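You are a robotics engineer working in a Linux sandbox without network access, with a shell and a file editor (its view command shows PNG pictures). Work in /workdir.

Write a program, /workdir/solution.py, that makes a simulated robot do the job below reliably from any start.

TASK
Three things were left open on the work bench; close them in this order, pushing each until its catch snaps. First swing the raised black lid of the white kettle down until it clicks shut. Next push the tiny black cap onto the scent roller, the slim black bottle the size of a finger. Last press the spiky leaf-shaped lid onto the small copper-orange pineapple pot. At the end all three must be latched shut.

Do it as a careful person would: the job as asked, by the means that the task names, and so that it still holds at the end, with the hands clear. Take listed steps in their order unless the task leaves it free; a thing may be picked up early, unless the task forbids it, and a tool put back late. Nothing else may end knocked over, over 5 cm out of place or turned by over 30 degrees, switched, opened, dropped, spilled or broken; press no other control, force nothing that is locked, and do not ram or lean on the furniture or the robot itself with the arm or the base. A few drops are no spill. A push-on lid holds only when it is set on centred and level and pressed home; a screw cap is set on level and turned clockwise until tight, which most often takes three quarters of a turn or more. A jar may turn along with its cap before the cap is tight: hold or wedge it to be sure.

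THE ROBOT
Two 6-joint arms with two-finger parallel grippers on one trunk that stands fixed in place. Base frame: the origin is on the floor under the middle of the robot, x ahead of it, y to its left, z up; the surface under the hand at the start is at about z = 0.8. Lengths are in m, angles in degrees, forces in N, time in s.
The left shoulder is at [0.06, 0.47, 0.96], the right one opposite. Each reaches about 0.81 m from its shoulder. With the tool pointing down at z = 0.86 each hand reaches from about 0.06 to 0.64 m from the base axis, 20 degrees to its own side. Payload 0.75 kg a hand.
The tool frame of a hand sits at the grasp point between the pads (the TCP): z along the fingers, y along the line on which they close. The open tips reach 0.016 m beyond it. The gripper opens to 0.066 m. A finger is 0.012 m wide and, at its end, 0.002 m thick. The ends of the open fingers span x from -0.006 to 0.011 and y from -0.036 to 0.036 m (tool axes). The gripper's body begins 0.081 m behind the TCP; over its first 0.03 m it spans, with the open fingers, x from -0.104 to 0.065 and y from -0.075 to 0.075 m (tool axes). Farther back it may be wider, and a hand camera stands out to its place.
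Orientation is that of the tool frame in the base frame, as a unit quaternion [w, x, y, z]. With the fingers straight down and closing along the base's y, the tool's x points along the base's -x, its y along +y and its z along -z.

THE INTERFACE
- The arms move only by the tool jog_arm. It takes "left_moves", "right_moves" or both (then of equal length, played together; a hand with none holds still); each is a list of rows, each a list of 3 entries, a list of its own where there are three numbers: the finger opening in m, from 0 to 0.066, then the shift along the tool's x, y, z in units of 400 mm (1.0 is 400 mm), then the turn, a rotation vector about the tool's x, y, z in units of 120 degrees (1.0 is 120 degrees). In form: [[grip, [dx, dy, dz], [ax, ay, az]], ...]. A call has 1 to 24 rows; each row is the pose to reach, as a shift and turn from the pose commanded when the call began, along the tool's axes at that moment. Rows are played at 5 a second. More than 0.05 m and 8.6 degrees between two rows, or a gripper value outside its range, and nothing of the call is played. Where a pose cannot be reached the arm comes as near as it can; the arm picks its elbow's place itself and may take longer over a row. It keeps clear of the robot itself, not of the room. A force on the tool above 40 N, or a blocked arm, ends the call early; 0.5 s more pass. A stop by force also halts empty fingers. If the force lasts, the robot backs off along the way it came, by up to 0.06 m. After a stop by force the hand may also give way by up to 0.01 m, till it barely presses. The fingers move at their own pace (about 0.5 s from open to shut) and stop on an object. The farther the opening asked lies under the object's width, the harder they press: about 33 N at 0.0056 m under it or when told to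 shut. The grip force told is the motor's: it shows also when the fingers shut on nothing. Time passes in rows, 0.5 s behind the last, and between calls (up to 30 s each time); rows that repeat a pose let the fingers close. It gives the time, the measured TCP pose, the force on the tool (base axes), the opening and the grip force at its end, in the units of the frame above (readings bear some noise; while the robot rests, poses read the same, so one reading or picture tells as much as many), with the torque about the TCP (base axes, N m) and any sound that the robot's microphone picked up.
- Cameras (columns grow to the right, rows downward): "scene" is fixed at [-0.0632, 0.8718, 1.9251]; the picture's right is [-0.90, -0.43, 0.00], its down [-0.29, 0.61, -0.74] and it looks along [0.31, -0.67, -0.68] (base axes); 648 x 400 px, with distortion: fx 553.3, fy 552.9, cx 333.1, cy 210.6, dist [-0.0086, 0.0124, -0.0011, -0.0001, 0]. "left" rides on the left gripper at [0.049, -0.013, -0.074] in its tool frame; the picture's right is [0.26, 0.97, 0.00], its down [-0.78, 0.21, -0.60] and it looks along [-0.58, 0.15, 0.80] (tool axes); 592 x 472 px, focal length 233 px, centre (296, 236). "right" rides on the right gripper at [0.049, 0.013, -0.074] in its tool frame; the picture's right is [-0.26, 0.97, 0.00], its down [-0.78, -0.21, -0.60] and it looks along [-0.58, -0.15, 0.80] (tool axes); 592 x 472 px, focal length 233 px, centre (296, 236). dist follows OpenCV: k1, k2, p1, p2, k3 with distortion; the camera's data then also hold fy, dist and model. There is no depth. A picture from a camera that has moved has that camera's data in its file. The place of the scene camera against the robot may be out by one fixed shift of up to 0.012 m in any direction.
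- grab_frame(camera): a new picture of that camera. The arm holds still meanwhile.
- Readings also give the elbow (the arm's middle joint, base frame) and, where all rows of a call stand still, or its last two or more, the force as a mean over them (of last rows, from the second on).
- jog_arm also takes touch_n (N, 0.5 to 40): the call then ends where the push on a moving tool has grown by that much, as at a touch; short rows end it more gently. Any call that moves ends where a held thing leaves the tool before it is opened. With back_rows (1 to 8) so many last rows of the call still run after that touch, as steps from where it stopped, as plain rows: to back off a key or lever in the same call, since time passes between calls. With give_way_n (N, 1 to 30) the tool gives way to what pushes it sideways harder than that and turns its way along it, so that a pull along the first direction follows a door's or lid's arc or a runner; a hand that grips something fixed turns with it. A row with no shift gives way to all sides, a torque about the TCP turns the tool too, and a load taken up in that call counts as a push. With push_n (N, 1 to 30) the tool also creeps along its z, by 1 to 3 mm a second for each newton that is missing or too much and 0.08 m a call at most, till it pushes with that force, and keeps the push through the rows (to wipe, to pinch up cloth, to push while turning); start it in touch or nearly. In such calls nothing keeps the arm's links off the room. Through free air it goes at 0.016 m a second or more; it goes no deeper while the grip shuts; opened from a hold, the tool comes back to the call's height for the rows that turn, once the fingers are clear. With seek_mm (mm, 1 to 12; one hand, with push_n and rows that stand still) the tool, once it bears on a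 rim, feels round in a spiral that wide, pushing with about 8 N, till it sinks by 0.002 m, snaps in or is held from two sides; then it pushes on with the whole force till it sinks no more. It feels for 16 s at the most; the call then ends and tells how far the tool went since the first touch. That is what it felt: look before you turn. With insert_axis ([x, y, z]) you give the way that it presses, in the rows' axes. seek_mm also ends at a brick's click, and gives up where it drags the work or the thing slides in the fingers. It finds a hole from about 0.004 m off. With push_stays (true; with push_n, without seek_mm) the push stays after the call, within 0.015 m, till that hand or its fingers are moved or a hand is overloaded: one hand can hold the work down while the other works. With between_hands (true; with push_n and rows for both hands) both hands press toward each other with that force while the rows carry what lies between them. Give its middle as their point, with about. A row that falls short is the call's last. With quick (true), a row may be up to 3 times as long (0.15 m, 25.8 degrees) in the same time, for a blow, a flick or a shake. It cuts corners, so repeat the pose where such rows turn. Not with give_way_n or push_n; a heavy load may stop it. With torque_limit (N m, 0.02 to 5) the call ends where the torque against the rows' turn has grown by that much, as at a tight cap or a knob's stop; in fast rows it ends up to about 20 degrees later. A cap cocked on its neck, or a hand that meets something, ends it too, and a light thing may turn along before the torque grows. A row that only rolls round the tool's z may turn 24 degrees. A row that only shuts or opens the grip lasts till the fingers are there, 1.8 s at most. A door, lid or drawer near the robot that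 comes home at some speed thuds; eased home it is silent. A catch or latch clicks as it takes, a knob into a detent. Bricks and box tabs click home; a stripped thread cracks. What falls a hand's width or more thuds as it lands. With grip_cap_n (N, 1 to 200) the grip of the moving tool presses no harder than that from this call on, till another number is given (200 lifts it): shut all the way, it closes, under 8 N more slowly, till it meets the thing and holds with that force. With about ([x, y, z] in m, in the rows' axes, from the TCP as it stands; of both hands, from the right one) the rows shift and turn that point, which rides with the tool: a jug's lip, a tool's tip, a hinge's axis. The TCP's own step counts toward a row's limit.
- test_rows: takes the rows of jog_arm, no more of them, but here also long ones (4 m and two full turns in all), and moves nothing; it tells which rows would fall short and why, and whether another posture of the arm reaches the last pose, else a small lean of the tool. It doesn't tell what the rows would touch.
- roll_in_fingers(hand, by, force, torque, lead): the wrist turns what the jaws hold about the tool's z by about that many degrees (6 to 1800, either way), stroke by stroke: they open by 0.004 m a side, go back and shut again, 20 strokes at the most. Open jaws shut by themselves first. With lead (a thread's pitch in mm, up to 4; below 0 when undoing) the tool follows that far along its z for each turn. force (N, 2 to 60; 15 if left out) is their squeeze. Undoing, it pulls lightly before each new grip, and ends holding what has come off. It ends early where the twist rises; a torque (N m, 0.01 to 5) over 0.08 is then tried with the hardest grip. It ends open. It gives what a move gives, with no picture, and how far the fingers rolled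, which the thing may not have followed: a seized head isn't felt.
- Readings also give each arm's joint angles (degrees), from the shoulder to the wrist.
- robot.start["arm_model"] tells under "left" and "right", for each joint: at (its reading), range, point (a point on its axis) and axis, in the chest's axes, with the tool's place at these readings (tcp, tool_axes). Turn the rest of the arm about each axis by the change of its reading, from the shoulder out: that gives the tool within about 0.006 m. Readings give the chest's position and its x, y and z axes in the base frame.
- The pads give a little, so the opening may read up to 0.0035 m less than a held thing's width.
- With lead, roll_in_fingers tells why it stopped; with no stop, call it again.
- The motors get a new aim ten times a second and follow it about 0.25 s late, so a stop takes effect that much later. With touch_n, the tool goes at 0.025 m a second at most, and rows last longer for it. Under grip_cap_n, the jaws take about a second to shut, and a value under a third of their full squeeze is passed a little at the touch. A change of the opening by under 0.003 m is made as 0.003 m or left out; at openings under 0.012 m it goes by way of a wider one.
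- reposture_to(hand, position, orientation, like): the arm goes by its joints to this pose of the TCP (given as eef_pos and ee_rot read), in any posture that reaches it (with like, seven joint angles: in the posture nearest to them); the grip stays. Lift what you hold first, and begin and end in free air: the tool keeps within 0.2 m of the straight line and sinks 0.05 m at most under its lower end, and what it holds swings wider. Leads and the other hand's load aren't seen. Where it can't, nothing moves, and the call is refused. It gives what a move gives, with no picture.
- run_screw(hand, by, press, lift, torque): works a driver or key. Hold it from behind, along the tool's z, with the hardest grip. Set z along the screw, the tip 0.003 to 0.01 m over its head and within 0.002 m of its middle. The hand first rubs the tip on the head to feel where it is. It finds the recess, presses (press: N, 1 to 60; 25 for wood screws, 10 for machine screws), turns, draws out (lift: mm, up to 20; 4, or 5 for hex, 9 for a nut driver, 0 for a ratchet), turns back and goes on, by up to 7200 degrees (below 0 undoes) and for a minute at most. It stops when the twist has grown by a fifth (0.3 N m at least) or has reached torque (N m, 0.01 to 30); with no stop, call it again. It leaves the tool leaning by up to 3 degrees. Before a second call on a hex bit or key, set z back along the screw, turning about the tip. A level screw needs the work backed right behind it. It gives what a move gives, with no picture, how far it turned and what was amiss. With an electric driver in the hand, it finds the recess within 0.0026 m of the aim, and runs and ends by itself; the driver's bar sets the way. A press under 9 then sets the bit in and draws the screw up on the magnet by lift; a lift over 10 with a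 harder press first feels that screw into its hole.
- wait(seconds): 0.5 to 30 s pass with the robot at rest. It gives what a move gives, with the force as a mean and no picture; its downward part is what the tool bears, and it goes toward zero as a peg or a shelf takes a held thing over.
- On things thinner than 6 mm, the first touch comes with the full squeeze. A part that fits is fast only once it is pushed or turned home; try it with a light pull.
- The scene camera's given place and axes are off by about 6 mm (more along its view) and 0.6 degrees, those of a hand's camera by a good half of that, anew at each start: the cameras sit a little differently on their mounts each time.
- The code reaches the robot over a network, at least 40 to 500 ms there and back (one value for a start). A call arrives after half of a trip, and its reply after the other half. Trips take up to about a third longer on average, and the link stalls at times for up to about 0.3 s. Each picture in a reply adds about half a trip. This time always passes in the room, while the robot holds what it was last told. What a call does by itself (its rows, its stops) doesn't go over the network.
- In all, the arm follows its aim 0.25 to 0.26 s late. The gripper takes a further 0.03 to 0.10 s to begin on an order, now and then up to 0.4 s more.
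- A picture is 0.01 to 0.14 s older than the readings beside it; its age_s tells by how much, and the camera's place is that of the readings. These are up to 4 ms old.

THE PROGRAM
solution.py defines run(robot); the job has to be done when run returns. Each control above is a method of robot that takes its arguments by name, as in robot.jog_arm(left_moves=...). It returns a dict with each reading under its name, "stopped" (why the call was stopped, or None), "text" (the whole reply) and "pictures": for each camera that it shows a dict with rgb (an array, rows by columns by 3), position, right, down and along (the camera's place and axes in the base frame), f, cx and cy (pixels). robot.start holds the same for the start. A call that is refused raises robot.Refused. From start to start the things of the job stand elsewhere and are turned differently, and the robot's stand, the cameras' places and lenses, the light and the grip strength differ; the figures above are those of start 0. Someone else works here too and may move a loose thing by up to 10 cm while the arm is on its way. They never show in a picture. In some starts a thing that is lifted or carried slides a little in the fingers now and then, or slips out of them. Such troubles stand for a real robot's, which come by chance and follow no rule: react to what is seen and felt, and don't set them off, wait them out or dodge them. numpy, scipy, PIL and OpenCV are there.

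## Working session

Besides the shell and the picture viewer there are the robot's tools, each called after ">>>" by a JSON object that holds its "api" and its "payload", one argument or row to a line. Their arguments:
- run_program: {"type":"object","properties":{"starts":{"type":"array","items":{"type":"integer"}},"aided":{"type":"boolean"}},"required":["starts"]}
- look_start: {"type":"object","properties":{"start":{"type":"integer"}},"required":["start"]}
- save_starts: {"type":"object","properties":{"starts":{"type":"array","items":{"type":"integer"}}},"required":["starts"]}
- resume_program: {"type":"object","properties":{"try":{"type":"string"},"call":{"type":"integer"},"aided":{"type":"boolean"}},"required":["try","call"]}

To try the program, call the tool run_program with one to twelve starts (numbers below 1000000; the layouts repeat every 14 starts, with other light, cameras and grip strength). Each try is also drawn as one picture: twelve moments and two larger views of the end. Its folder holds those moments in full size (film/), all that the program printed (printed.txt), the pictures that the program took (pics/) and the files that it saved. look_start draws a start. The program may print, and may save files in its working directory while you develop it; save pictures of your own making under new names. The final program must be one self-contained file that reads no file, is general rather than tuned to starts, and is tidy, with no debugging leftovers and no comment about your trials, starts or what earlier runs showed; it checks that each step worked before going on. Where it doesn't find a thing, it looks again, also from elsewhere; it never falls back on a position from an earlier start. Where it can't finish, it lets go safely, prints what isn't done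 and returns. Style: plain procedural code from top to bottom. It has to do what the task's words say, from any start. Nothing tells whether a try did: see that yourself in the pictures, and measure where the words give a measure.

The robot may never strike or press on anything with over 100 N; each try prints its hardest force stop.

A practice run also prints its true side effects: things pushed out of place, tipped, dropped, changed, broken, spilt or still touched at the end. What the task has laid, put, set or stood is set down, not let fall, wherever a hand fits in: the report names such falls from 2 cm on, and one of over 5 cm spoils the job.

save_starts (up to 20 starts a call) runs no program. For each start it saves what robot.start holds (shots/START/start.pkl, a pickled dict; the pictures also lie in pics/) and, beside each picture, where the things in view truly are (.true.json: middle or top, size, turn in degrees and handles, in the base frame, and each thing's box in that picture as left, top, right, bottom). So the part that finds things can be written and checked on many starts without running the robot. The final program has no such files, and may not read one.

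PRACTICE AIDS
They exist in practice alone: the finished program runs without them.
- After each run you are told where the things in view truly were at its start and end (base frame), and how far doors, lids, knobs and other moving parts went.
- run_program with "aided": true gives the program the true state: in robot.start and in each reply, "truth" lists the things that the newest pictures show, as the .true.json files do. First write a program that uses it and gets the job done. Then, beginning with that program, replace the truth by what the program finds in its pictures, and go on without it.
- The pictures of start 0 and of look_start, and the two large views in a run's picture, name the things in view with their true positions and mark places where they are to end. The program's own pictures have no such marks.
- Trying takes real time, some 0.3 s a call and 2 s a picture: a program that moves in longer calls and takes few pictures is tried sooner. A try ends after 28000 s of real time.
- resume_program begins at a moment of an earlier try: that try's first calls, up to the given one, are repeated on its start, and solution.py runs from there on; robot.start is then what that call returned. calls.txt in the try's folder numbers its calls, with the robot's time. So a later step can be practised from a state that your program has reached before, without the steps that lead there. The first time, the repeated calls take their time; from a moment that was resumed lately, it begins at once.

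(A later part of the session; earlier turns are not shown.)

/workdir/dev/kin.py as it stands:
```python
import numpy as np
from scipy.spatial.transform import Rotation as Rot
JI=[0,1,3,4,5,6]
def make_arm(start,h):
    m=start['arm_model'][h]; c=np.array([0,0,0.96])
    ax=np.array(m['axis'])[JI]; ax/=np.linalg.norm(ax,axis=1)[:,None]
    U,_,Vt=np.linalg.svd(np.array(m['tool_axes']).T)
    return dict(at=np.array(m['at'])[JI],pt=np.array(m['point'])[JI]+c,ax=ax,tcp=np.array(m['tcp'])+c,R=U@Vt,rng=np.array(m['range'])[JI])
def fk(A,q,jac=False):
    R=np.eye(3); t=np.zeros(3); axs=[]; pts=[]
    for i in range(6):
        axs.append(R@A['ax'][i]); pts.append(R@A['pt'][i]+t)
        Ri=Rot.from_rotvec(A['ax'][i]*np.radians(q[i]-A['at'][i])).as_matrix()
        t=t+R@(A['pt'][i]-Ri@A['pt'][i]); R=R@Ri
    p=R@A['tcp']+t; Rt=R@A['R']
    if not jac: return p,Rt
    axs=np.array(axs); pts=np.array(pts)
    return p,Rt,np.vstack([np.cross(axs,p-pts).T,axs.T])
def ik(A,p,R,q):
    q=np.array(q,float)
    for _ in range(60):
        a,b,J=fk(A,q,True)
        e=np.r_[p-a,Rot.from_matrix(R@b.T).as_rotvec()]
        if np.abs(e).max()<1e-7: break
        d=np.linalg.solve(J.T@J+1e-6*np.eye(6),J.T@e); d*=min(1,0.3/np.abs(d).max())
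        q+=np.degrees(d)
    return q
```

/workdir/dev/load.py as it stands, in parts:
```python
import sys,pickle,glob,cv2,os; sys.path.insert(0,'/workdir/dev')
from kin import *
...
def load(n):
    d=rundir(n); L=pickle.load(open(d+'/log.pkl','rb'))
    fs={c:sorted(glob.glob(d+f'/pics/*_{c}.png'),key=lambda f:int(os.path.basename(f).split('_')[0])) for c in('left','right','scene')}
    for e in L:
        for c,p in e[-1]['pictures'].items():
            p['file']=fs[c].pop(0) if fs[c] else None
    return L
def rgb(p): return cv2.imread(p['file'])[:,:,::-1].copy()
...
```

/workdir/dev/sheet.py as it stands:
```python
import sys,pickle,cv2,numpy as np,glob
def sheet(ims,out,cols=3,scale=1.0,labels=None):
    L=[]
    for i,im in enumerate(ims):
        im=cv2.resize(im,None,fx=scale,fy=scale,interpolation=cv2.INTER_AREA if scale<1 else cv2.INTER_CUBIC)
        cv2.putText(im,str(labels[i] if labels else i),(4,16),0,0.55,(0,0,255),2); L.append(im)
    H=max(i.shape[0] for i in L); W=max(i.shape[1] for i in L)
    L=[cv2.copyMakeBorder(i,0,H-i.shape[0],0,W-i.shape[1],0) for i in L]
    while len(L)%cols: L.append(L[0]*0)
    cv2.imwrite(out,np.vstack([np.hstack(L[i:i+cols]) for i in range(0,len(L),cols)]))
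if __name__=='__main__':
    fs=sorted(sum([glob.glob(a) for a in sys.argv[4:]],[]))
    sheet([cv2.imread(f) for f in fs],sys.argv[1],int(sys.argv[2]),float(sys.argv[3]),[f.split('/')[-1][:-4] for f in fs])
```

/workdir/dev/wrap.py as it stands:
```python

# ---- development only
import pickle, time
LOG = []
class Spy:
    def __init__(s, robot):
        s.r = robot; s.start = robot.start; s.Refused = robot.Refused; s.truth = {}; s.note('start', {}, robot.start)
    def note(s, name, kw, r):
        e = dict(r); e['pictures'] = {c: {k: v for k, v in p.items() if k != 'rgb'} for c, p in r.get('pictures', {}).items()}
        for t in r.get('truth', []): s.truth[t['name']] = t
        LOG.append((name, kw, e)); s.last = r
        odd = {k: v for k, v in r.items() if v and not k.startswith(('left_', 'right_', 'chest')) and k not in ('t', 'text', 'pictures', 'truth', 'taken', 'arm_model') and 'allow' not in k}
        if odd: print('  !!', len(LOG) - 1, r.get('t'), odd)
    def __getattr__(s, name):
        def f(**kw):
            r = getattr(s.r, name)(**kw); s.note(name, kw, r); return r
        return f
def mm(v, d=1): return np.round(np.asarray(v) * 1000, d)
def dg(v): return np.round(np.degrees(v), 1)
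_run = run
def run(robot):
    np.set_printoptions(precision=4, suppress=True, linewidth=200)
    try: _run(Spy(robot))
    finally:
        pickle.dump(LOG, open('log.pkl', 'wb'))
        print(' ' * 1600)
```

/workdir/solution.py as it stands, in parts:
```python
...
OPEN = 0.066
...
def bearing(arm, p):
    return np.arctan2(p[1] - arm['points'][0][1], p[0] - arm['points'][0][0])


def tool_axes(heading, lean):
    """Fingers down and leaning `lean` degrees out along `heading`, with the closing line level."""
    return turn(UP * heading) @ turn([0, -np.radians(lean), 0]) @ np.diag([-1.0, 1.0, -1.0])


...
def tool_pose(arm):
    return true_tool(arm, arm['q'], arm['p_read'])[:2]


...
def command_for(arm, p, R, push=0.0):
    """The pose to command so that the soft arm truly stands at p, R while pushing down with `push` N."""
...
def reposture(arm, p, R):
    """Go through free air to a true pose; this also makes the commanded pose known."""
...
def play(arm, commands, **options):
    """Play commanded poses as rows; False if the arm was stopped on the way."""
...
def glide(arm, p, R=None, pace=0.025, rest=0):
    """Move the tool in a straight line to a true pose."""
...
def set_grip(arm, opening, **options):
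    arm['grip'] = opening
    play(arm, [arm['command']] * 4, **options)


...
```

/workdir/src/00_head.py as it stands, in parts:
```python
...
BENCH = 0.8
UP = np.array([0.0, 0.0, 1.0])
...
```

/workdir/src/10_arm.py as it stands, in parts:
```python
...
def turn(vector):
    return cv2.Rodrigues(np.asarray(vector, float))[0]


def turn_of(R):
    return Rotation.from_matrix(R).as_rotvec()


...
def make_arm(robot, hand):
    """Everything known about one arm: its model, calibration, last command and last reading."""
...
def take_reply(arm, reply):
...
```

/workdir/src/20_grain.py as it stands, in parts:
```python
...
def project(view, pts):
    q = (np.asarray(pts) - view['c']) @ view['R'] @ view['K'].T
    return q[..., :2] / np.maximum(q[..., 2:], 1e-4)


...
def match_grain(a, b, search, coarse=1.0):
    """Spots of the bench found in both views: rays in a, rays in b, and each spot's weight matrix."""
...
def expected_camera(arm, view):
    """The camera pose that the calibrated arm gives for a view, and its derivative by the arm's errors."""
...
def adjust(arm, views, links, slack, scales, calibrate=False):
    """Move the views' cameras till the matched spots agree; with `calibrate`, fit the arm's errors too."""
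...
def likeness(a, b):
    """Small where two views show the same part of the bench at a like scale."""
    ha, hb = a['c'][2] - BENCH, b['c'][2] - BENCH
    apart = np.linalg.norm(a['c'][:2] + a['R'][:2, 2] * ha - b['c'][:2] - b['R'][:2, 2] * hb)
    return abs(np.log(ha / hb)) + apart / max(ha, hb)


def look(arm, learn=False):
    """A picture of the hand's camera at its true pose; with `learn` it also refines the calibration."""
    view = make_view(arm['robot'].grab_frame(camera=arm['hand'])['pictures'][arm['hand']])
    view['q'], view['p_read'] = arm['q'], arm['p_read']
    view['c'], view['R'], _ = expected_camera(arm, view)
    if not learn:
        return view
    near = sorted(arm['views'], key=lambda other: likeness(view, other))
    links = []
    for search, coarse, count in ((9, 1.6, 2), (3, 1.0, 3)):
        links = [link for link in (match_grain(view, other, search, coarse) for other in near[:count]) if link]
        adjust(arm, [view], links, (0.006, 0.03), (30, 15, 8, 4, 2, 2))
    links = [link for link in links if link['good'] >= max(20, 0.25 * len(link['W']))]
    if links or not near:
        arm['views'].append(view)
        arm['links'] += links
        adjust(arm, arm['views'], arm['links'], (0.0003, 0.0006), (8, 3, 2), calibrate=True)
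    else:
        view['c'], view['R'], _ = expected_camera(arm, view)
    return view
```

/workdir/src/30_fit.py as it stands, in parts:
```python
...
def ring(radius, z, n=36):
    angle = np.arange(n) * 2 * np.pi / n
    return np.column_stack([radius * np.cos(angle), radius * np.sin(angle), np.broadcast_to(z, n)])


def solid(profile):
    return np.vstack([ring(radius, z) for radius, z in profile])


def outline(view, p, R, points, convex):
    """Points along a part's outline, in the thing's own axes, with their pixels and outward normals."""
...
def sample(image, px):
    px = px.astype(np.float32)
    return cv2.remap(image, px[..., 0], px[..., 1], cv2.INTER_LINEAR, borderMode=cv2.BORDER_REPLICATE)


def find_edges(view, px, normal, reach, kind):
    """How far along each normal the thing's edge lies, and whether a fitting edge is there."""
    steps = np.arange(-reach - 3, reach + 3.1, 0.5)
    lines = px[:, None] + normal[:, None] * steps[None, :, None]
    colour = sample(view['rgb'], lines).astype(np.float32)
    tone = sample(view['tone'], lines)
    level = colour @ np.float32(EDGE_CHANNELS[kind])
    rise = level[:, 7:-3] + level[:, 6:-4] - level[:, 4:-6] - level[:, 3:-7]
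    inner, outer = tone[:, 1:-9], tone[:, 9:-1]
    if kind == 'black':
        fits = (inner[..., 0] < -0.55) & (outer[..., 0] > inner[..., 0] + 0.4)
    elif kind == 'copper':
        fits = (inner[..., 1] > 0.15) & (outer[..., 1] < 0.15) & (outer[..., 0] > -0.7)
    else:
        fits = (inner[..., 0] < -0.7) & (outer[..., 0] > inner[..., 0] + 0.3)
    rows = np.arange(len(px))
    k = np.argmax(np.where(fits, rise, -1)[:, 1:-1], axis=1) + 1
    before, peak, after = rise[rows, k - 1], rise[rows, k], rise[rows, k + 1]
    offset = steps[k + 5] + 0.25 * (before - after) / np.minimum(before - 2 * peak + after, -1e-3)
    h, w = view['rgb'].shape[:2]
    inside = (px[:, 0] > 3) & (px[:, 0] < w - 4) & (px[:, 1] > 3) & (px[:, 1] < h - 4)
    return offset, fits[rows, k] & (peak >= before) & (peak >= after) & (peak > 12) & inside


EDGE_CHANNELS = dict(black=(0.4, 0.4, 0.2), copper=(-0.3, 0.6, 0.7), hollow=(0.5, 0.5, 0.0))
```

```bash
cd /workdir; cut -c1-250 runs/007*/printed.txt
```

```text
[ 0.1  0.   1.  -0.1 -1.8  0.1  0.  -0.1] [ 1.1 -0.   0.2] [141]
[-0.  -0.   1.  -0.3 -1.9  0.3 -0.  -0. ] [ 1.2 -0.2  0.9] [140, 127, 125]
[ 0.3 -0.1  1.  -0.4 -2.3  0.2 -0.2 -0.8] [-2.   1.5  0.6] [157, 152, 139]
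[ 0.1 -0.3  1.1 -0.5 -2.5  0.3 -0.2 -0.6] [-1.9  2.7  1. ] [147, 166, 139]
[-0.1  0.2  1.1 -0.8 -2.4  0.1  0.  -0.3] [-1.8  3.   1.8] [120, 130, 157]
[-0.2  0.5  1.1 -0.9 -2.2  0.1 -0.  -0.4] [-2.3  2.6  1.3] [126, 126, 143, 93, 163, 100, 139, 73, 127, 117, 133, 159, 102, 130, 116]
[ 0.1  0.3  1.1 -0.8 -2.3 -0.1  0.1 -0.6] [-2.3  2.9  0.9] [90, 96, 92, 122, 101, 73, 104, 103, 131, 93, 97, 90, 96, 103, 92]
[ 0.1  0.3  1.2 -0.7 -2.5 -0.   0.1 -0.5] [-1.4  3.4  1.1] [127, 162, 132, 146, 114, 71, 121, 147, 84, 113, 109, 141, 103, 122, 139]
[ 0.1  0.2  1.1 -0.7 -2.5 -0.1  0.2 -0.6] [-1.3  3.6  1.1] [109, 102, 134, 121, 131, 124, 115, 112, 119, 105, 104, 109, 116, 122, 140]
0 [  2.8  -0.3 818. ] [-0.2 -0.6 -0.2] [3.2 0.7 6.5] [ 0.1   0.15 -0.06 -0.65  0.22  0.8 ]
3 [  2.4  -0.6 816.7] [-0.1 -0.6 -0.1] [-3.5 -1.   9.6] [ 0.   -0.21 -0.3  -0.35 -0.1   0.4 ]
6 [  2.4  -0.5 816.7] [-0.2 -0.6 -0.2] [ 0.6 -0.9 16.2] [ 0.1  -0.68 -0.53 -0.65 -0.32  0.8 ]
9 [  2.4  -0.6 816.7] [-0.  -0.6 -0.2] [-1.  -0.2 19.6] [-0.1  -1.14 -0.77 -0.05 -0.54  0.1 ]
12 [  2.4  -0.6 816.6] [-0.1 -0.6 -0.1] [ 6.9 -1.5 24.9] [ 0.   -1.6  -1.   -0.35 -0.77  0.4 ]
16 [  2.4  -0.6 816.6] [-0.2 -0.6 -0.1] [15.3  0.1 30.8] [ 0.   -2.22 -1.21 -0.45 -1.16  0.5 ]
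20 [  2.4  -0.7 816.6] [-0.1 -0.7 -0.1] [ 3.2 -0.5 32.3] [ 0.   -2.84 -1.52 -0.25 -1.56  0.3 ]
  !! 78 81.1 {'stopped': 'stopped in row 3 (right hand): the force on the tool passed its limit at 41 N (the readings are from after the stop); the commanded pose is now the measured one', 'stops so far': '1, the hardest at 41 N', 'stopped in row 3 (
24 [  2.3  -2.  816.9] [-0.3 -0.8 -0.1] [ 2.3 -0.4  1.6] [-0.1  -3.56 -1.83 -0.75 -1.86  0.6 ]
  !! 80 82.8 {'stops so far': '1, the hardest at 41 N'}
16 [  6.2  -1.  818.7] [-0.2 -1.6 -0.2] [ 0.5  0.  -6.3] [ 0.   -2.32 -1.51 -0.55 -1.76  0.6 ]
  !! 82 84.5 {'stops so far': '1, the hardest at 41 N'}
8 [ 13.2  -0.8 829. ] [-0.1 -3.6 -0.2] [ 0.4 -0.3 -7.9] [ 0.   -2.28 -1.19 -0.45 -1.67  0.6 ]
  !! 84 86.3 {'stops so far': '1, the hardest at 41 N'}
0 [ 22.7  -0.8 841.8] [-0.1 -5.9 -0.2] [-0.6  1.2 -8.2] [ 0.   -2.25 -1.36 -0.45 -1.38  0.6 ]
  !! 86 88.0 {'stops so far': '1, the hardest at 41 N'}
-8 [ 30.5  -0.4 853.1] [ 0.  -8.4 -0.3] [-0.   0.4 -8.1] [ 0.   -2.21 -1.24 -0.15 -1.58  0.4 ]
  !! 88 89.7 {'stops so far': '1, the hardest at 41 N'}
-16 [ 37.8  -1.4 867.1] [ -0.2 -11.1  -0.3] [ 0.5 -1.3 -7.5] [ 0.   -2.58 -0.72 -0.85 -1.99  1.  ]
  !! 90 91.6 {'stops so far': '1, the hardest at 41 N'}
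  !! 91 94.3 {'stops so far': '1, the hardest at 41 N'}
  !! 92 96.0 {'stops so far': '1, the hardest at 41 N'}
  !! 93 97.7 {'stops so far': '1, the hardest at 41 N'}
  !! 94 99.1 {'stops so far': '1, the hardest at 41 N'}
0 [ 27.5  -1.5 895.4] [-0.7 -8.6 -0.2] [2.4 0.  4.9] [ 0.15 -3.99 -3.55 -1.55  0.44  1.2 ]
  !! 96 100.9 {'stops so far': '1, the hardest at 41 N'}
3 [ 25.8  -0.6 885.5] [-0.4 -7.7 -0.3] [0.9 0.3 3.6] [ 0.15 -4.05 -3.6  -1.05 -0.19  1.  ]
  !! 98 102.6 {'stops so far': '1, the hardest at 41 N'}
6 [ 22.2  -1.2 873.8] [-0.3 -6.1 -0.1] [ 0.3 -0.2  3.3] [ 0.05 -4.01 -3.95 -0.55  0.19  0.4 ]
  !! 100 104.3 {'stops so far': '1, the hardest at 41 N'}
9 [ 16.9  -1.  861.5] [-0.3 -4.3 -0.1] [-3.7  0.7  2.7] [ 0.05 -4.07 -3.6  -0.55  0.16  0.4 ]
  !! 102 106.0 {'stops so far': '1, the hardest at 41 N'}
12 [ 13.5  -1.  851.8] [-0.3 -3.1 -0.2] [ 3.  -1.   5.2] [-0.05 -4.23 -3.54 -0.55 -0.07  0.4 ]
  !! 104 107.7 {'stops so far': '1, the hardest at 41 N'}
16 [  7.7  -1.3 835.7] [-0.3 -1.1 -0.2] [1.7 0.8 3.6] [-0.05 -4.14 -3.61 -0.55 -0.15  0.4 ]
  !! 106 109.5 {'stops so far': '1, the hardest at 41 N'}
20 [  1.5  -1.3 819.7] [-0.3  0.9 -0.1] [-3.7  0.3  3.1] [-0.05 -3.95 -3.77 -0.55 -0.22  0.3 ]
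  !! 108 111.2 {'stops so far': '1, the hardest at 41 N'}
24 [ -0.3  -1.6 817. ] [-0.3  1.5 -0.1] [-2.4  0.1  8.3] [-0.05 -4.76 -4.23 -0.55 -0.39  0.3 ]
  !! 110 112.9 {'stops so far': '1, the hardest at 41 N'}
16 [  0.8  -1.4 818.3] [-0.3  1.4 -0.1] [-8.8 -0.4 -3.4] [-0.05 -2.74 -3.51 -0.55  0.85  0.3 ]
  !! 112 114.5 {'stops so far': '1, the hardest at 41 N'}
8 [  9.4  -1.7 834.9] [-0.3 -1.2 -0.1] [-2.1  0.7 -7.6] [-0.05 -1.71 -3.18 -0.55  1.    0.3 ]
  !! 114 116.2 {'stops so far': '1, the hardest at 41 N'}
0 [ 21.7  -1.8 865.2] [-0.4 -5.6 -0.1] [ 2.9  0.  -6.6] [-0.05 -1.69 -3.15 -0.65  0.64  0.4 ]
  !! 116 118.0 {'stops so far': '1, the hardest at 41 N'}
-8 [ 30.4  -2.  895.5] [-0.4 -9.5 -0.1] [ 2.3 -0.9 -6.2] [-0.05 -1.86 -2.53 -0.65  0.39  0.4 ]
  !! 118 119.7 {'stops so far': '1, the hardest at 41 N'}
-16 [ 40.   -1.5 928.5] [ -0.2 -13.7  -0.2] [-1.   0.8 -7. ] [-0.05 -1.64 -3.   -0.55  0.63  0.51]
  !! 120 121.6 {'stops so far': '1, the hardest at 41 N'}
                                                                                                                                                                                                                                                          
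```

```bash
cd /workdir; sed -i "s/'taken', 'arm_model')/'taken', 'arm_model', 'stops so far')/" dev/wrap.py
cat > dev/rp.py <<'E'
import sys,glob,types,time; sys.path.insert(0,'/workdir/dev')
from load import load,rgb,sheet,plot,rundir,pickle
for f in sorted(glob.glob('/workdir/src/*.py')): exec(compile(open(f).read(),f,'exec'))
cv2.setNumThreads(1)
def replay(n,hand='right',learn=lambda i,k:True,upto=10**9):
    L=load(n); rb=types.SimpleNamespace(start=L[0][2]); arm=make_arm(rb,hand); V=[]
    for i,(name,kw,r) in enumerate(L[:upto]):
        if 't' in r: take_reply(arm,r)
        if name=='grab_frame' and hand in r['pictures']:
            p=r['pictures'][hand]; rb.grab_frame=lambda camera:{'pictures':{hand:dict(p,rgb=rgb(p))},'text':''}
            v=look(arm,learn(i,len(V))); v['i']=i; v['truth']={t['name']:t for t in r.get('truth',[])}; v['width']=arm['width']; v['force']=arm['force']; V.append(v)
    return arm,V
def crop(v,centre,half=50,zoom=4,marks=()):
    x,y=np.round(centre).astype(int); im=cv2.copyMakeBorder(v['rgb'][:,:,::-1],300,300,300,300,0)
    x=int(np.clip(x,-100,700));y=int(np.clip(y,-100,570))
    im=cv2.resize(im[y+300-half:y+300+half,x+300-half:x+300+half],None,fx=zoom,fy=zoom,interpolation=cv2.INTER_CUBIC)
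    for P,col in marks:
        for p in np.reshape(P,(-1,2)): cv2.circle(im,tuple(np.clip(np.round((p-[x-half,y-half]+0.5)*zoom-0.5),-9999,9999).astype(int).tolist()),1,col,-1)
    return im[::-1,::-1].copy()
E
cat > dev/a6.py <<'E'
from rp import *
arm,V=replay(7,learn=lambda i,k:k<26)
for v in V[30:38]:
    near=sorted(arm['views'],key=lambda o:likeness(v,o))
    for s in (6,3):
        ls=[l for l in (match_grain(v,o,s) for o in near[:4]) if l]; adjust(arm,[v],ls,(0.006,0.03),(30,15,8,4,2,2))
    c,R,_=expected_camera(arm,v); print(v['force'],(v['c']-c)*1000,np.degrees(turn_of(v['R']@R.T)),[l['good'] for l in ls])
del arm['robot']; pickle.dump((arm,V[:31]),open('/tmp/v7.pkl','wb'))
E
cat > dev/a7.py <<'E'
from rp import *
from scipy.optimize import least_squares
arm,V=pickle.load(open('/tmp/v7.pkl','rb'))
def star(ro,ri,zo,zi,yaw):
    P=ring(np.tile([ro,ri],9),np.tile([zo,zi],9),18); return P@turn(UP*yaw).T
shapes={'cap':([400,-170,7,21],lambda x:[(solid([(x[0],0),(x[0],x[1])]),True,'black')]),
'roller':([341,-113,7,42],lambda x:[(solid([(x[0],0),(x[0],x[1])]),True,'black')]),
'pot':([564,-354,8.5,66,15,19,21.5,22,20,17,14,11.5],lambda x:[(ring(x[0],x[1]),True,'hollow'),(solid(list(zip(x[2:],[.004,.012,.022,.032,.044,.054,.061,x[1]]))),True,'copper')]),
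'lid':([470,-390,22,16,46,44,0,11.5,5],lambda x:[(star(*x[:4],x[4]*50),False,'copper'),(solid([(x[5],x[6]),(x[5],x[6]+0.001)]),True,'copper')])}
ims=[]
for name,(x0,f) in shapes.items():
    x=np.array(x0,float)/1000
    use=[v for v in V[:26] if np.linalg.norm(v['c']-[x[0],x[1],0.83])<0.2 and np.abs(project(v,[x[0],x[1],0.82])-[296,180]).max()<130]
    for reach in (8,5,3,2,2,2):
        obs=[]
        p=np.r_[x[:2],BENCH]
        for v in use:
            for k,(pts,cvx,kind) in enumerate(f(x[2:])):
                P,px,n=outline(v,p,np.eye(3),pts,cvx); off,ok=find_edges(v,px,n,reach,kind); obs.append((v,k,(px+n*off[:,None])[ok],px))
        def res(y):
            y=y/1000; parts=f(y[2:]); o=[]
            for v,k,e,_ in obs:
                px=project(v,np.r_[y[:2],BENCH]+parts[k][0]).astype(np.float32)
                if parts[k][1]: px=cv2.convexHull(px)
                o+=[cv2.pointPolygonTest(px,(float(a),float(b)),True) for a,b in e]
            return np.r_[o,(y-x0)*0.3]
        s=least_squares(res,x*1000,loss='cauchy',f_scale=0.15*reach,diff_step=None,jac=lambda y:np.array([(res(y+d)-res(y-d))/0.1 for d in np.eye(len(y))*0.05]).T,max_nfev=6); x=s.x/1000
    print(name,len(use),s.x,np.median(abs(s.fun)))
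    use.sort(key=lambda v:np.linalg.norm(v['c']-[x[0],x[1],0.83]))
    for v in use[:3]:
        ims.append(crop(v,project(v,[x[0],x[1],0.81 if name=='cap' else 0.83]),55,3,[(o[3],(0,255,0)) for o in obs if o[0] is v]+[(o[2],(255,0,0)) for o in obs if o[0] is v]))
sheet(ims,'v/a.png',4)
E
export OMP_NUM_THREADS=1; python3 dev/a6.py; time python3 dev/a7.py
```

```text
[2.3 2.3 6.5] [ 0.1  -0.27 -0.16] [-0.08  0.01 -0.04] [80, 53, 82, 30]
[-2.4 -2.7  9.6] [ 0.05 -0.26 -0.3 ] [-0.07 -0.03 -0.06] [87, 42, 75, 28]
[ 1.  -0.4 16.2] [ 0.01 -0.28 -0.29] [-0.04 -0.05 -0.05] [84, 54, 80, 39]
[-0.7 -0.7 19.6] [ 0.02 -0.14 -0.13] [-0.08  0.   -0.07] [84, 49, 77, 30]
[ 6.6  2.4 24.9] [-0.   -0.1  -0.19] [-0.09 -0.01 -0.09] [82, 53, 76, 32]
[12.9  8.2 30.8] [-0.09 -0.08 -0.08] [-0.07 -0.02 -0.07] [98, 57, 78, 31]
[ 3.   1.3 32.3] [-0.01 -0.07 -0.06] [-0.11  0.06 -0.09] [98, 43, 78, 33]
[2.2 0.9 1.6] [ 0.19 -0.36 -0.24] [-0.04 -0.04 -0.01] [80, 48, 72, 26]
cap 5 [ 399.64 -167.69    6.47   20.63] 0.09223220104630964
roller 6 [ 340.38 -110.88    6.64   41.57] 0.1302637176562595
pot 6 [ 564.53 -350.37    8.55   65.81   17.75   21.82   23.41   23.53   21.72   18.68   14.5    12.17] 0.41128630112551506
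lid 5 [ 468.62 -386.72   18.65   27.99   46.47   44.55   -0.26   12.62    7.13] 0.5133862933526399
real	0m2.121s
user	0m2.004s
sys	0m0.097s
```

View /workdir/v/a.png

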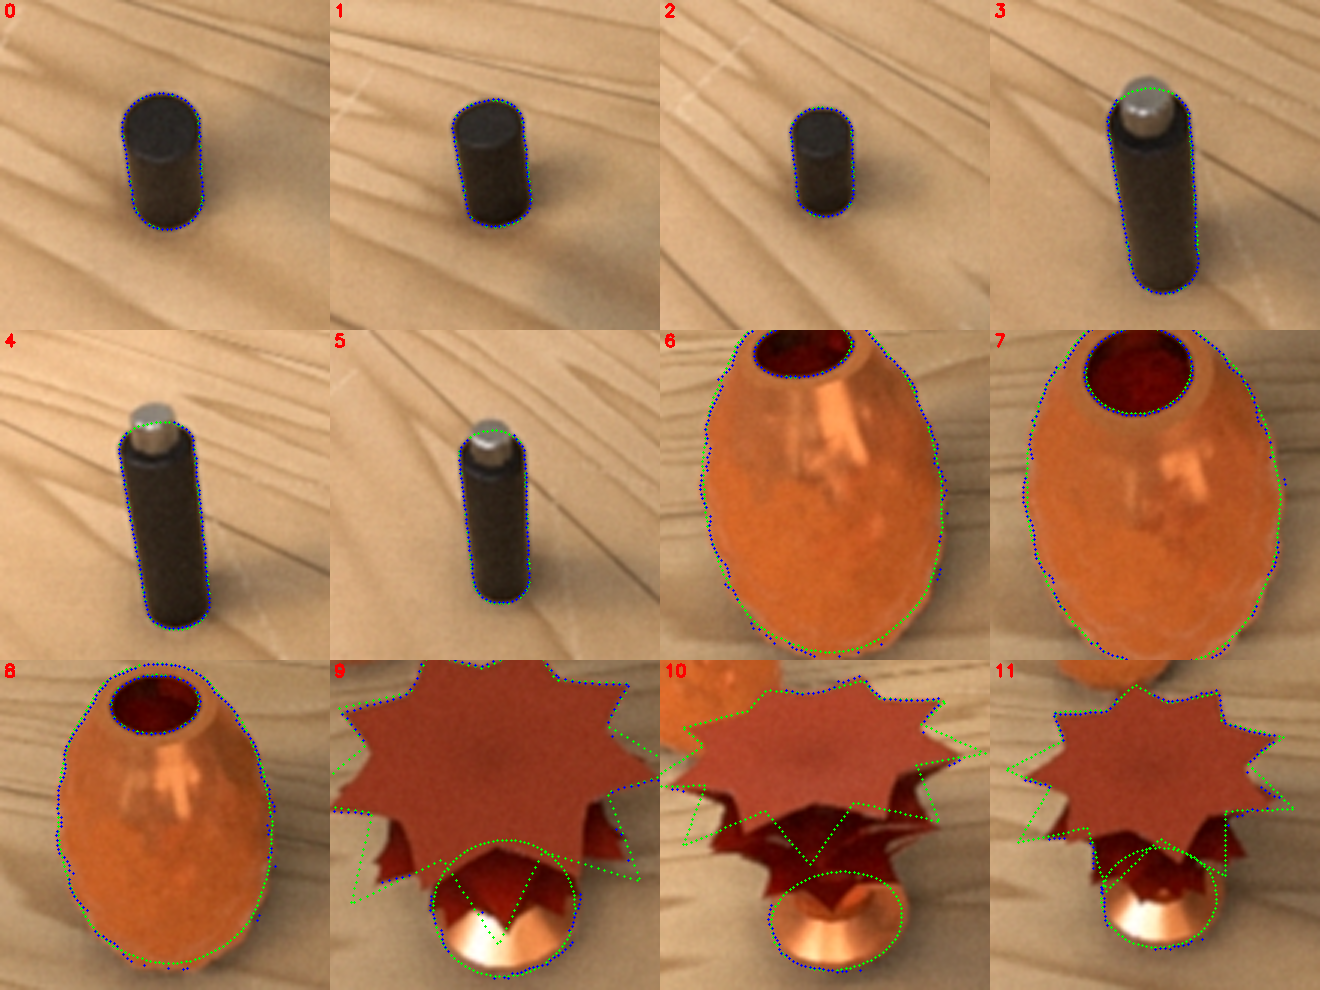

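```bash
cd /workdir; python3 - <<'E'
s=open('src/30_fit.py').read()
s=s[:s.index('def find_edges')]+'''def find_edges(view, px, normal, reach, kind):
    """How far along each normal an edge of that kind lies, and whether there is one."""
    steps = np.arange(-reach - 3, reach + 3.1, 0.5)
    lines = px[:, None] + normal[:, None] * steps[None, :, None]
    colour = sample(view['rgb'], lines).astype(np.float32)
    change = colour[:, 7:-3] + colour[:, 6:-4] - colour[:, 4:-6] - colour[:, 3:-7]
    tone = sample(view['tone'], lines)
    inner, outer = tone[:, 1:-9], tone[:, 9:-1]
    if kind == 'black':
        rise = change @ np.float32([0.4, 0.4, 0.2])
        fits = (inner[..., 0] < -0.5) & (outer[..., 0] > inner[..., 0] + 0.4)
    elif kind == 'hollow':
        rise = change @ np.float32([0.5, 0.5, 0.0])
        fits = (inner[..., 0] < -0.7) & (outer[..., 0] > inner[..., 0] + 0.3)
    elif kind == 'copper':
        rise = np.linalg.norm(change, axis=2)
        fits = (inner[..., 1] > outer[..., 1] + 0.12) & (outer[..., 1] < 0.2) & (outer[..., 0] > -0.9)
    else:
        face = np.median(sample(view['tone'], (0.6 * px + 0.4 * px.mean(axis=0))[None])[0], axis=0)
        unlike = np.linalg.norm(tone - face, axis=2)
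        rise = np.linalg.norm(change, axis=2)
        fits = (unlike[:, 1:-9] < 0.35) & (unlike[:, 9:-1] > unlike[:, 1:-9] + 0.1)
    rows = np.arange(len(px))
    k = np.argmax(np.where(fits, rise, -1)[:, 1:-1], axis=1) + 1
    before, peak, after = rise[rows, k - 1], rise[rows, k], rise[rows, k + 1]
    offset = steps[k + 5] + 0.25 * (before - after) / np.minimum(before - 2 * peak + after, -1e-3)
    h, w = view['rgb'].shape[:2]
    inside = (px[:, 0] > 3) & (px[:, 0] < w - 4) & (px[:, 1] > 3) & (px[:, 1] < h - 4)
    return offset, fits[rows, k] & (peak >= before) & (peak >= after) & (peak > 12) & inside

'''
open('src/30_fit.py','w').write(s)
s=open('dev/a7.py').read()
s=s.replace("[470,-390,22,16,46,44,0,11.5,5]","[469,-387,22,17,46,46,7,12,6]").replace("x[4]*50),False,'copper')","x[4]*50),False,'face')")
s=s.replace("'cap':([400,-170,7,21],lambda x:[(solid([(x[0],0),(x[0],x[1])])","'cap':([400,-170,7,21,7],lambda x:[(solid([(x[0],0),(x[2],x[1])])")
s=s.replace("for v in use[:3]:","for v in use[:4*(name=='lid')]:")
open('dev/a7.py','w').write(s)
E
cat >> dev/a7.py <<'E'
ims+=[crop(v,np.array([320,200]),110,1.5) for v in V[26:30]]
sheet(ims,'v/a.png',4); print([v['width'] for v in V[25:30]])
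E
python3 dev/a7.py
```

```text
cap 5 [ 399.59 -167.72    6.42   20.64    6.51] 0.09687423930399933
roller 6 [ 340.38 -110.89    6.64   41.59] 0.13382316114748113
pot 6 [ 564.83 -350.57    8.75   65.76   17.77   22.68   23.89   23.78   21.84   18.6    14.31   11.56] 0.4165280898673521
lid 5 [ 471.34 -387.12   19.78   21.     47.58   42.47    7.06   13.59    6.  ] 0.7060772290243014
[0.066, 0.05, 0.03, 0.014, 0.0]
```

View /workdir/v/a.png

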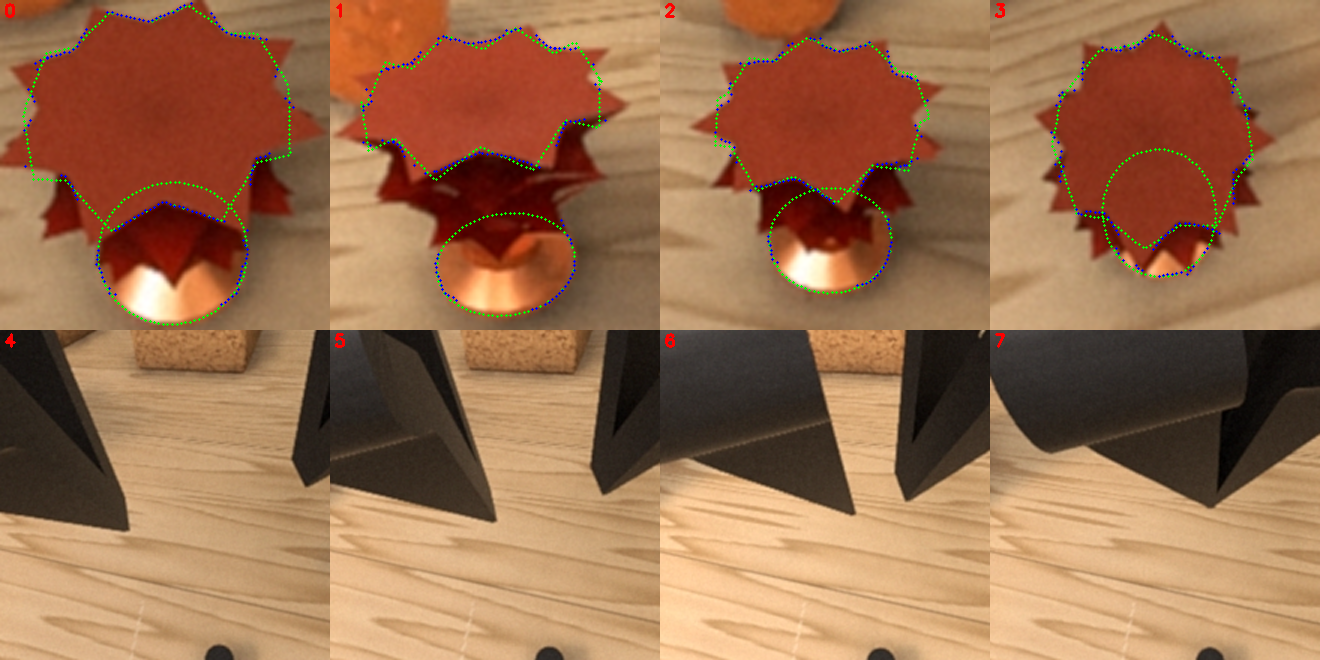

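```bash
cd /workdir; python3 - <<'E'
s=open('dev/a7.py').read()
s=s.replace("ims=[]\n","ims=[]\nshapes={f'lid{y}':([469.6,-387,22,17,46,46,y,12,6],shapes['lid'][1]) for y in (-3.5,0,3.5)}\n").replace("use[:4*(name=='lid')]","use[:4*(name=='lid0')]").replace("(8,5,3,2,2,2)","(4,3,2,2,2)")
s=s[:s.index("ims+=[crop(v,np.array([320,200])")]
open('dev/a8.py','w').write(s)
E
python3 dev/a8.py
```

```text
lid-3.5 5 [ 470.8  -387.37   22.05   18.8    42.44   46.5    -2.34   13.42    6.62] 0.7444920068318304
lid0 5 [ 471.23 -387.11   21.     19.73   42.59   47.71    0.04   13.57    6.12] 0.7270364263207005
lid3.5 5 [ 471.28 -387.1    20.89   19.81   42.6    47.65    0.04   13.58    6.03] 0.7263547617754115
```

View /workdir/v/a.png

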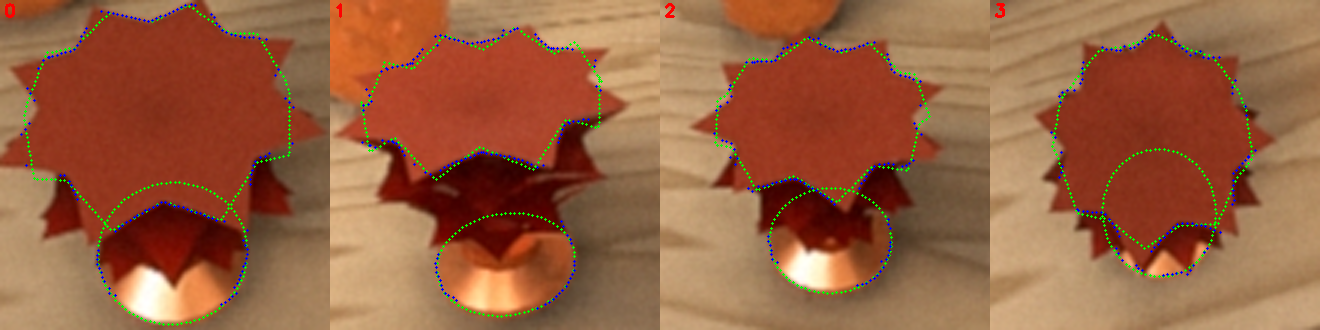

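```bash
cd /workdir; cat > dev/a9.py <<'E'
from rp import *
arm,V=pickle.load(open('/tmp/v7.pkl','rb'))
g=(np.mgrid[-150:150,-150:150]*0.0002).transpose(1,2,0); P=np.dstack([g+[0.4696,-0.3872],np.full((300,300),0.846)])
ims=[sample(v['rgb'],project(v,P))[:,:,::-1].copy() for v in V[6:10]]
for im in ims: cv2.circle(im,(150,150),110,(0,255,0),1)
sheet(ims,'v/a.png',4)
E
python3 dev/a9.py
```

```text
(no output)
```

View /workdir/v/a.png

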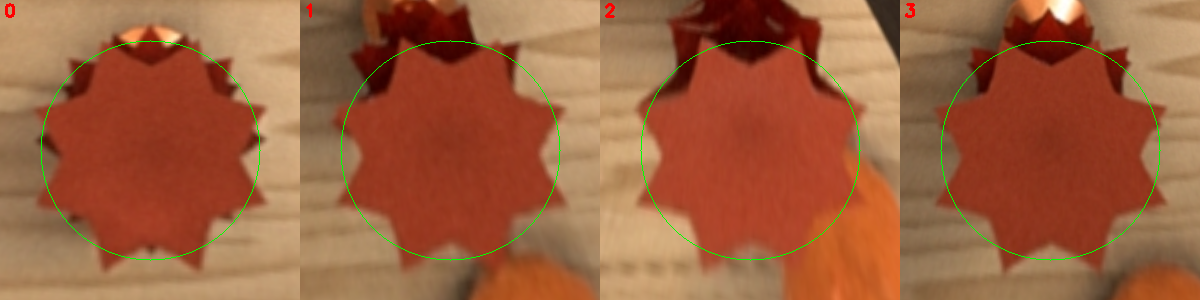

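```bash
cd /workdir; sed -i "s/np.tile(\[ro,ri\],9),np.tile(\[zo,zi\],9),18/np.tile([ro,ri],8),np.tile([zo,zi],8),16/; s/469.6,-387,22,17,46,46,y,12,6/469.6,-387,25,18,46,46,y,12,6/; s/(-3.5,0,3.5)/(8,)/; s/lid0/lid8/" dev/a8.py; python3 dev/a8.py
```

```text
lid8 5 [ 470.83 -387.1    24.97   17.79   45.81   45.65    7.96   13.5     6.52] 0.24737881116513832
```

View /workdir/v/a.png

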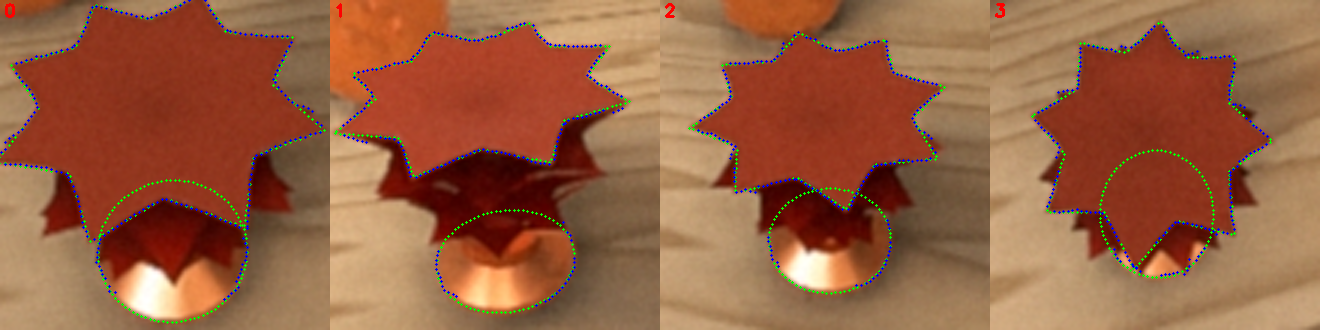

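```bash
cd /workdir; cat >> src/30_fit.py <<'E'

def shape_of(name):
    """A thing's outlines as (points, convex, kind of edge), with its foot at the origin."""
    if name == 'cap':
        return [(solid([(0.0065, 0.0), (0.0065, 0.0207)]), True, 'black')]
    if name == 'roller':
        return [(solid([(0.00665, 0.0), (0.00665, 0.0416)]), True, 'black')]
    if name == 'pot':
        belly = [(0.0178, 0.004), (0.0222, 0.012), (0.0236, 0.022), (0.0236, 0.032), (0.0218, 0.044),
                 (0.0186, 0.054), (0.0144, 0.061), (0.012, 0.0658)]
        return [(ring(0.0086, 0.0658), True, 'hollow'), (solid(belly), True, 'copper')]
    return [(ring(np.tile([0.025, 0.0178], 8), 0.0458, 16), False, 'face'),
            (solid([(0.0135, 0.0065), (0.0135, 0.0075)]), True, 'copper')]


def fit_thing(views, thing, stiffness, pivot=0.0, reaches=(6, 4, 3, 2, 2)):
    """Fit a thing's pose to its outlines in the views.

    `stiffness` (6 x 6) holds it near its present pose, turning about the point `pivot` up its axis.
    The result's 'seen' gives, for each part, the share of the outline that lies on an edge.
    """
    R = thing['R']
    start = centre = thing['p'] + R[:, 2] * pivot
    parts = shape_of(thing['name'])
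    for reach in reaches:
        H, g = stiffness.copy(), stiffness @ np.r_[start - centre, turn_of(thing['R'] @ R.T)]
        seen = np.zeros(len(parts))
        for view in views:
            for k, (points, convex, kind) in enumerate(parts):
                spots, px, normal = outline(view, centre - R[:, 2] * pivot, R, points, convex)
                offset, ok = find_edges(view, px, normal, reach, kind)
                arms = (spots - UP * pivot) @ R.T
                slope = np.column_stack([((project(view, centre + arms + d) - project(view, centre + arms - d)) * normal).sum(axis=1)
                                         for d in np.eye(3) * 1e-4]) / 2e-4
                J = np.hstack([slope, np.cross(arms, slope)])
                weight = ok / (1 + (offset / (0.25 * reach)) ** 2) ** (1 if reach > 2 else 2)
                weight = weight * (0.1 if thing['name'] == 'pot' and kind == 'copper' else 1.0)
                H += J.T * weight @ J
                g += J.T * weight @ offset
                seen[k] += np.mean(ok & (np.abs(offset) < 1.0)) / len(views)
        step = np.linalg.solve(H, g)
        centre, R = centre + step[:3], turn(step[3:]) @ R
    return dict(thing, p=centre - R[:, 2] * pivot, R=R, seen=seen)


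def fit_standing(views, thing, reaches=(8, 6, 4, 3, 2, 2)):
    """Fit a thing that stands upright on the bench."""
    stiffness = np.diag(1 / np.square([0.02, 0.02, 1e-5, 1e-4, 1e-4, 0.3 if thing['name'] == 'lid' else 1e-4]))
    spins = np.radians([0, 15, 30]) if thing['name'] == 'lid' else [0]
    fits = [fit_thing(views, dict(thing, R=turn(UP * spin) @ thing['R']), stiffness, 0.0, reaches) for spin in spins]
    return max(fits, key=lambda fit: fit['seen'][0])

E
cat > dev/e6.py <<'E'
GRIP_AT = dict(cap=0.0145, lid=0.036)
RIM = dict(roller=0.048, pot=0.066)

def held_pose(arm, held):
    p, R = tool_pose(arm)
    return dict(held, p=p + R @ held['p'], R=R @ held['R'])

def in_hand(arm, thing):
    p, R = tool_pose(arm)
    return dict(thing, p=R.T @ (thing['p'] - p), R=R.T @ thing['R'])

def refit_held(arm, view, held):
    R = tool_pose(arm)[1]
    B = np.kron(np.eye(2), R)
    st = B @ np.diag(1 / np.square([0.002, 0.002, 0.002, 0.05, 0.05, 0.05])) @ B.T
    new = in_hand(arm, fit_thing([view], held_pose(arm, held), st, GRIP_AT[held['name']]))
    print('  held', mm(new['p']), 'change', mm(new['p'] - held['p']), dg(turn_of(new['R'] @ held['R'].T)), new['seen'].round(2), 'w', arm['width'])
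    return new

def lower(arm, lever, goal, step, tol, tries=12):
    for k in range(tries):
        p, R = tool_pose(arm)
        miss = goal - p - R @ lever
        b = turn(UP * bearing(arm, goal)); print('   miss', mm(miss @ b), (arm['force'] @ b).round(0))
        if miss[2] > -0.0007 and np.linalg.norm(miss[:2]) < tol:
            return True
        shift = np.r_[0.8 * miss[:2], np.clip(miss[2], -max(step, -0.45 * miss[2]), 0.003)]
        p0, R0 = arm['command']
        n = int(np.ceil(np.linalg.norm(shift) / 0.006))
        play(arm, [(p0 + shift * (i + 1) / n, R0) for i in range(n)])
    return False

def rebase(arm):
    arm['aim'] = (tool_pose(arm)[0], arm['aim'][1]); arm['bias'] = np.zeros(3)
    arm['bias'] = arm['command'][0] - command_for(arm, *arm['aim'])[0]

def run(robot):
    arm = make_arm(robot, 'right'); T = robot.truth
    def at(p, lean): return np.array(p), tool_axes(bearing(arm, p), lean)
    def tr(*n): print('  TRUTH', [(T[k]['centre'], T[k]['tilt']) for k in n])
    reposture(arm, *at([0.34, -0.24, 1.12], 0)); look(arm, True)
    for p, lean in (([0.36, -0.19, 1.08], 0), ([0.33, -0.12, 1.04], 0), ([0.43, -0.2, 1.0], 10), ([0.43, -0.33, 1.0], 0), ([0.38, -0.3, 0.96], 15)):
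        glide(arm, *at(p, lean), rest=1); look(arm, True)
    for top, base, tn, bn in (('cap', 'roller', 'roller cap', 'scent roller'), ('lid', 'pot', 'pineapple lid', 'pineapple pot')):
        th = {}
        for name, full in ((base, bn), (top, tn)):
            t = dict(name=name, p=np.r_[T[full]['centre'][:2], BENCH], R=np.eye(3))
            R = tool_axes(bearing(arm, t['p']), 18)
            glide(arm, t['p'] + UP * 0.15, R, rest=1); v1 = look(arm, True); t = fit_standing([v1], t)
            glide(arm, t['p'] + UP * 0.10, R, rest=1); v2 = look(arm, True); t = fit_standing([v1, v2], t); th[name] = t
            print(name, mm(t['p']), t['seen'].round(2))
        lever = np.array([0, 0, 0.009]); goal = t['p'] + UP * GRIP_AT[top]
        arm['grip'] = 0.034 if top == 'cap' else OPEN
        glide(arm, goal - R @ lever + UP * 0.03); lower(arm, lever, goal, 0.004, 0.0008)
        v = look(arm, True); t = fit_standing([v], t, (3, 2, 2)); print(top, mm(t['p']), t['seen'].round(2))
        held = in_hand(arm, t)
        set_grip(arm, 0.0); print('grip', arm['width'], robot.last['right_gripper_force'])
        held = refit_held(arm, look(arm), held); tr(tn)
        rebase(arm); glide(arm, arm['aim'][0] + UP * (RIM[base] + 0.045)); arm['bias'] = np.zeros(3)
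        held = refit_held(arm, look(arm), held); tr(tn)
        b = th[base]; R = tool_axes(bearing(arm, b['p']), 18)
        R = turn(np.cross(R @ held['R'][:, 2], UP)) @ R
        glide(arm, b['p'] + UP * (RIM[base] + 0.04) - R @ held['p'], R)
        glide(arm, b['p'] + UP * (RIM[base] + 0.022) - R @ held['p'], R, rest=1)
        v = look(arm, True); held = refit_held(arm, v, held); b2 = fit_standing([v], b, (3, 2, 2)); print('  base again', mm(b2['p'] - b['p']), b2['seen'].round(2)); tr(tn, bn)
        if b2['seen'][0] > 0.5: b = b2
        lower(arm, held['p'], b['p'] + UP * (RIM[base] + 0.003), 0.003, 0.0005)
        refit_held(arm, look(arm), held); tr(tn, bn)
        lower(arm, held['p'], b['p'] + UP * (RIM[base] - 0.008), 0.002, 0.001, 6)
        refit_held(arm, look(arm), held); tr(tn, bn)
        rebase(arm); c0 = arm['clicks']
        for f in (2, 4, 6, 8, 10, 12, 14, 16, 18):
            play(arm, [command_for(arm, *arm['aim'], f)] * 2); look(arm)
            print(' push', f, mm(held_pose(arm, held)['p'] - b['p']), arm['force'], arm['clicks']); tr(tn, bn)
            if arm['clicks'] > c0: break
        play(arm, [command_for(arm, *arm['aim'], -3)] * 2)
        set_grip(arm, 0.034 if top == 'cap' else OPEN); look(arm)
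        glide(arm, arm['aim'][0] + UP * 0.08); arm['bias'] = np.zeros(3); look(arm); tr(tn, bn); arm['grip'] = OPEN
E
cat src/*.py dev/e6.py dev/wrap.py > solution.py
```

```text
(no output)
```

>>> {"api": "run_program", "payload": {
  "starts": [2],
  "aided": true
}}

```text
start 2: the program crashed; ended at 63 s after 71 calls; force stops 0; side effects: oil roller is still touched; oil roller/cap is still touched; picture: runs/008_start2/film.png
truly, at the start (base frame, m): kettle lid middle [0.397, 0.129, 1.056], turned to 81.9 degrees (shut 0.0, open 82.0); scent roller middle [0.341, -0.113, 0.824], turned 92.0 degrees; pineapple pot middle [0.564, -0.354, 0.833], turned 173.0 degrees; roller cap middle [0.4, -0.17, 0.81], turned 0.0 degrees; pineapple lid middle [0.47, -0.39, 0.823], turned 0.0 degrees; kettle switch middle [0.395, 0.227, 0.822], turned to -0.0 degrees (shut 0.0, open 14.0)
truly, at the end (base frame, m): kettle lid middle [0.397, 0.129, 1.056], turned to 81.9 degrees (shut 0.0, open 82.0); scent roller middle [0.34, -0.114, 0.824], turned 90.0 degrees; pineapple pot middle [0.564, -0.354, 0.833], turned 173.0 degrees; roller cap middle [0.338, -0.116, 0.853], turned 3.0 degrees; kettle middle [0.419, 0.13, 0.898], turned -180.0 degrees; pineapple lid middle [0.47, -0.39, 0.823], turned 0.0 degrees; kettle switch middle [0.395, 0.227, 0.822], turned to -0.0 degrees (shut 0.0, open 14.0); add key middle [0.531, -0.505, 0.859], slid to -0.0 (shut 0.0, open 0.002)
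truly, parts that move: kettle lid turns from 0 (shut) to 82 (open) degrees: 81.9 at the start, 81.9 to 81.9 on the way, 81.9 at the end; kettle switch turns from 0 (shut) to 14 (open) degrees: -0 at the start, -0 to -0 on the way, -0 at the end; add key slides from 0 (shut) to 2 (open) mm: -0 at the start, -0 to -0 on the way, -0 at the end; start key slides from 0 (shut) to 2 (open) mm: -0 at the start, -0 to -0 on the way, -0 at the end; clear key slides from 0 (shut) to 2 (open) mm: -0 at the start, -0 to -0 on the way, -0 at the end; mat spray trigger turns from 0 (shut) to 20 (open) degrees: -0 at the start, -0 to -0 on the way, -0 at the end
                                                                                                                                                                                                                                                                                                                                                                                                                                                                                                                                                                                                                                                                                                                                                                                                                                                                                                                                                                                                                                                                                                                                                                                                                                                                                                                                                                                                                                                                                                 
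Traceback (most recent call last):
  File "solution.py", line 575, in run
    try: _run(Spy(robot))
         ~~~~^^^^^^^^^^^^
  File "solution.py", line 550, in run
    play(arm, [command_for(arm, *arm['aim'], -3)] * 2)
    ~~~~^^^^^^^^^^^^^^^^^^^^^^^^^^^^^^^^^^^^^^^^^^^^^^
  File "solution.py", line 147, in play
    take_reply(arm, arm['robot'].jog_arm(**{arm['hand'] + '_moves': rows}, **options))
                    ~~~~~~~~~~~~~~~~~~~~^^^^^^^^^^^^^^^^^^^^^^^^^^^^^^^^^^^^^^^^^^^^^
  File "solution.py", line 568, in f
    r = getattr(s.r, name)(**kw); s.note(name, kw, r); return r
Refused: row 1 steps farther than a row can; nothing moved
```

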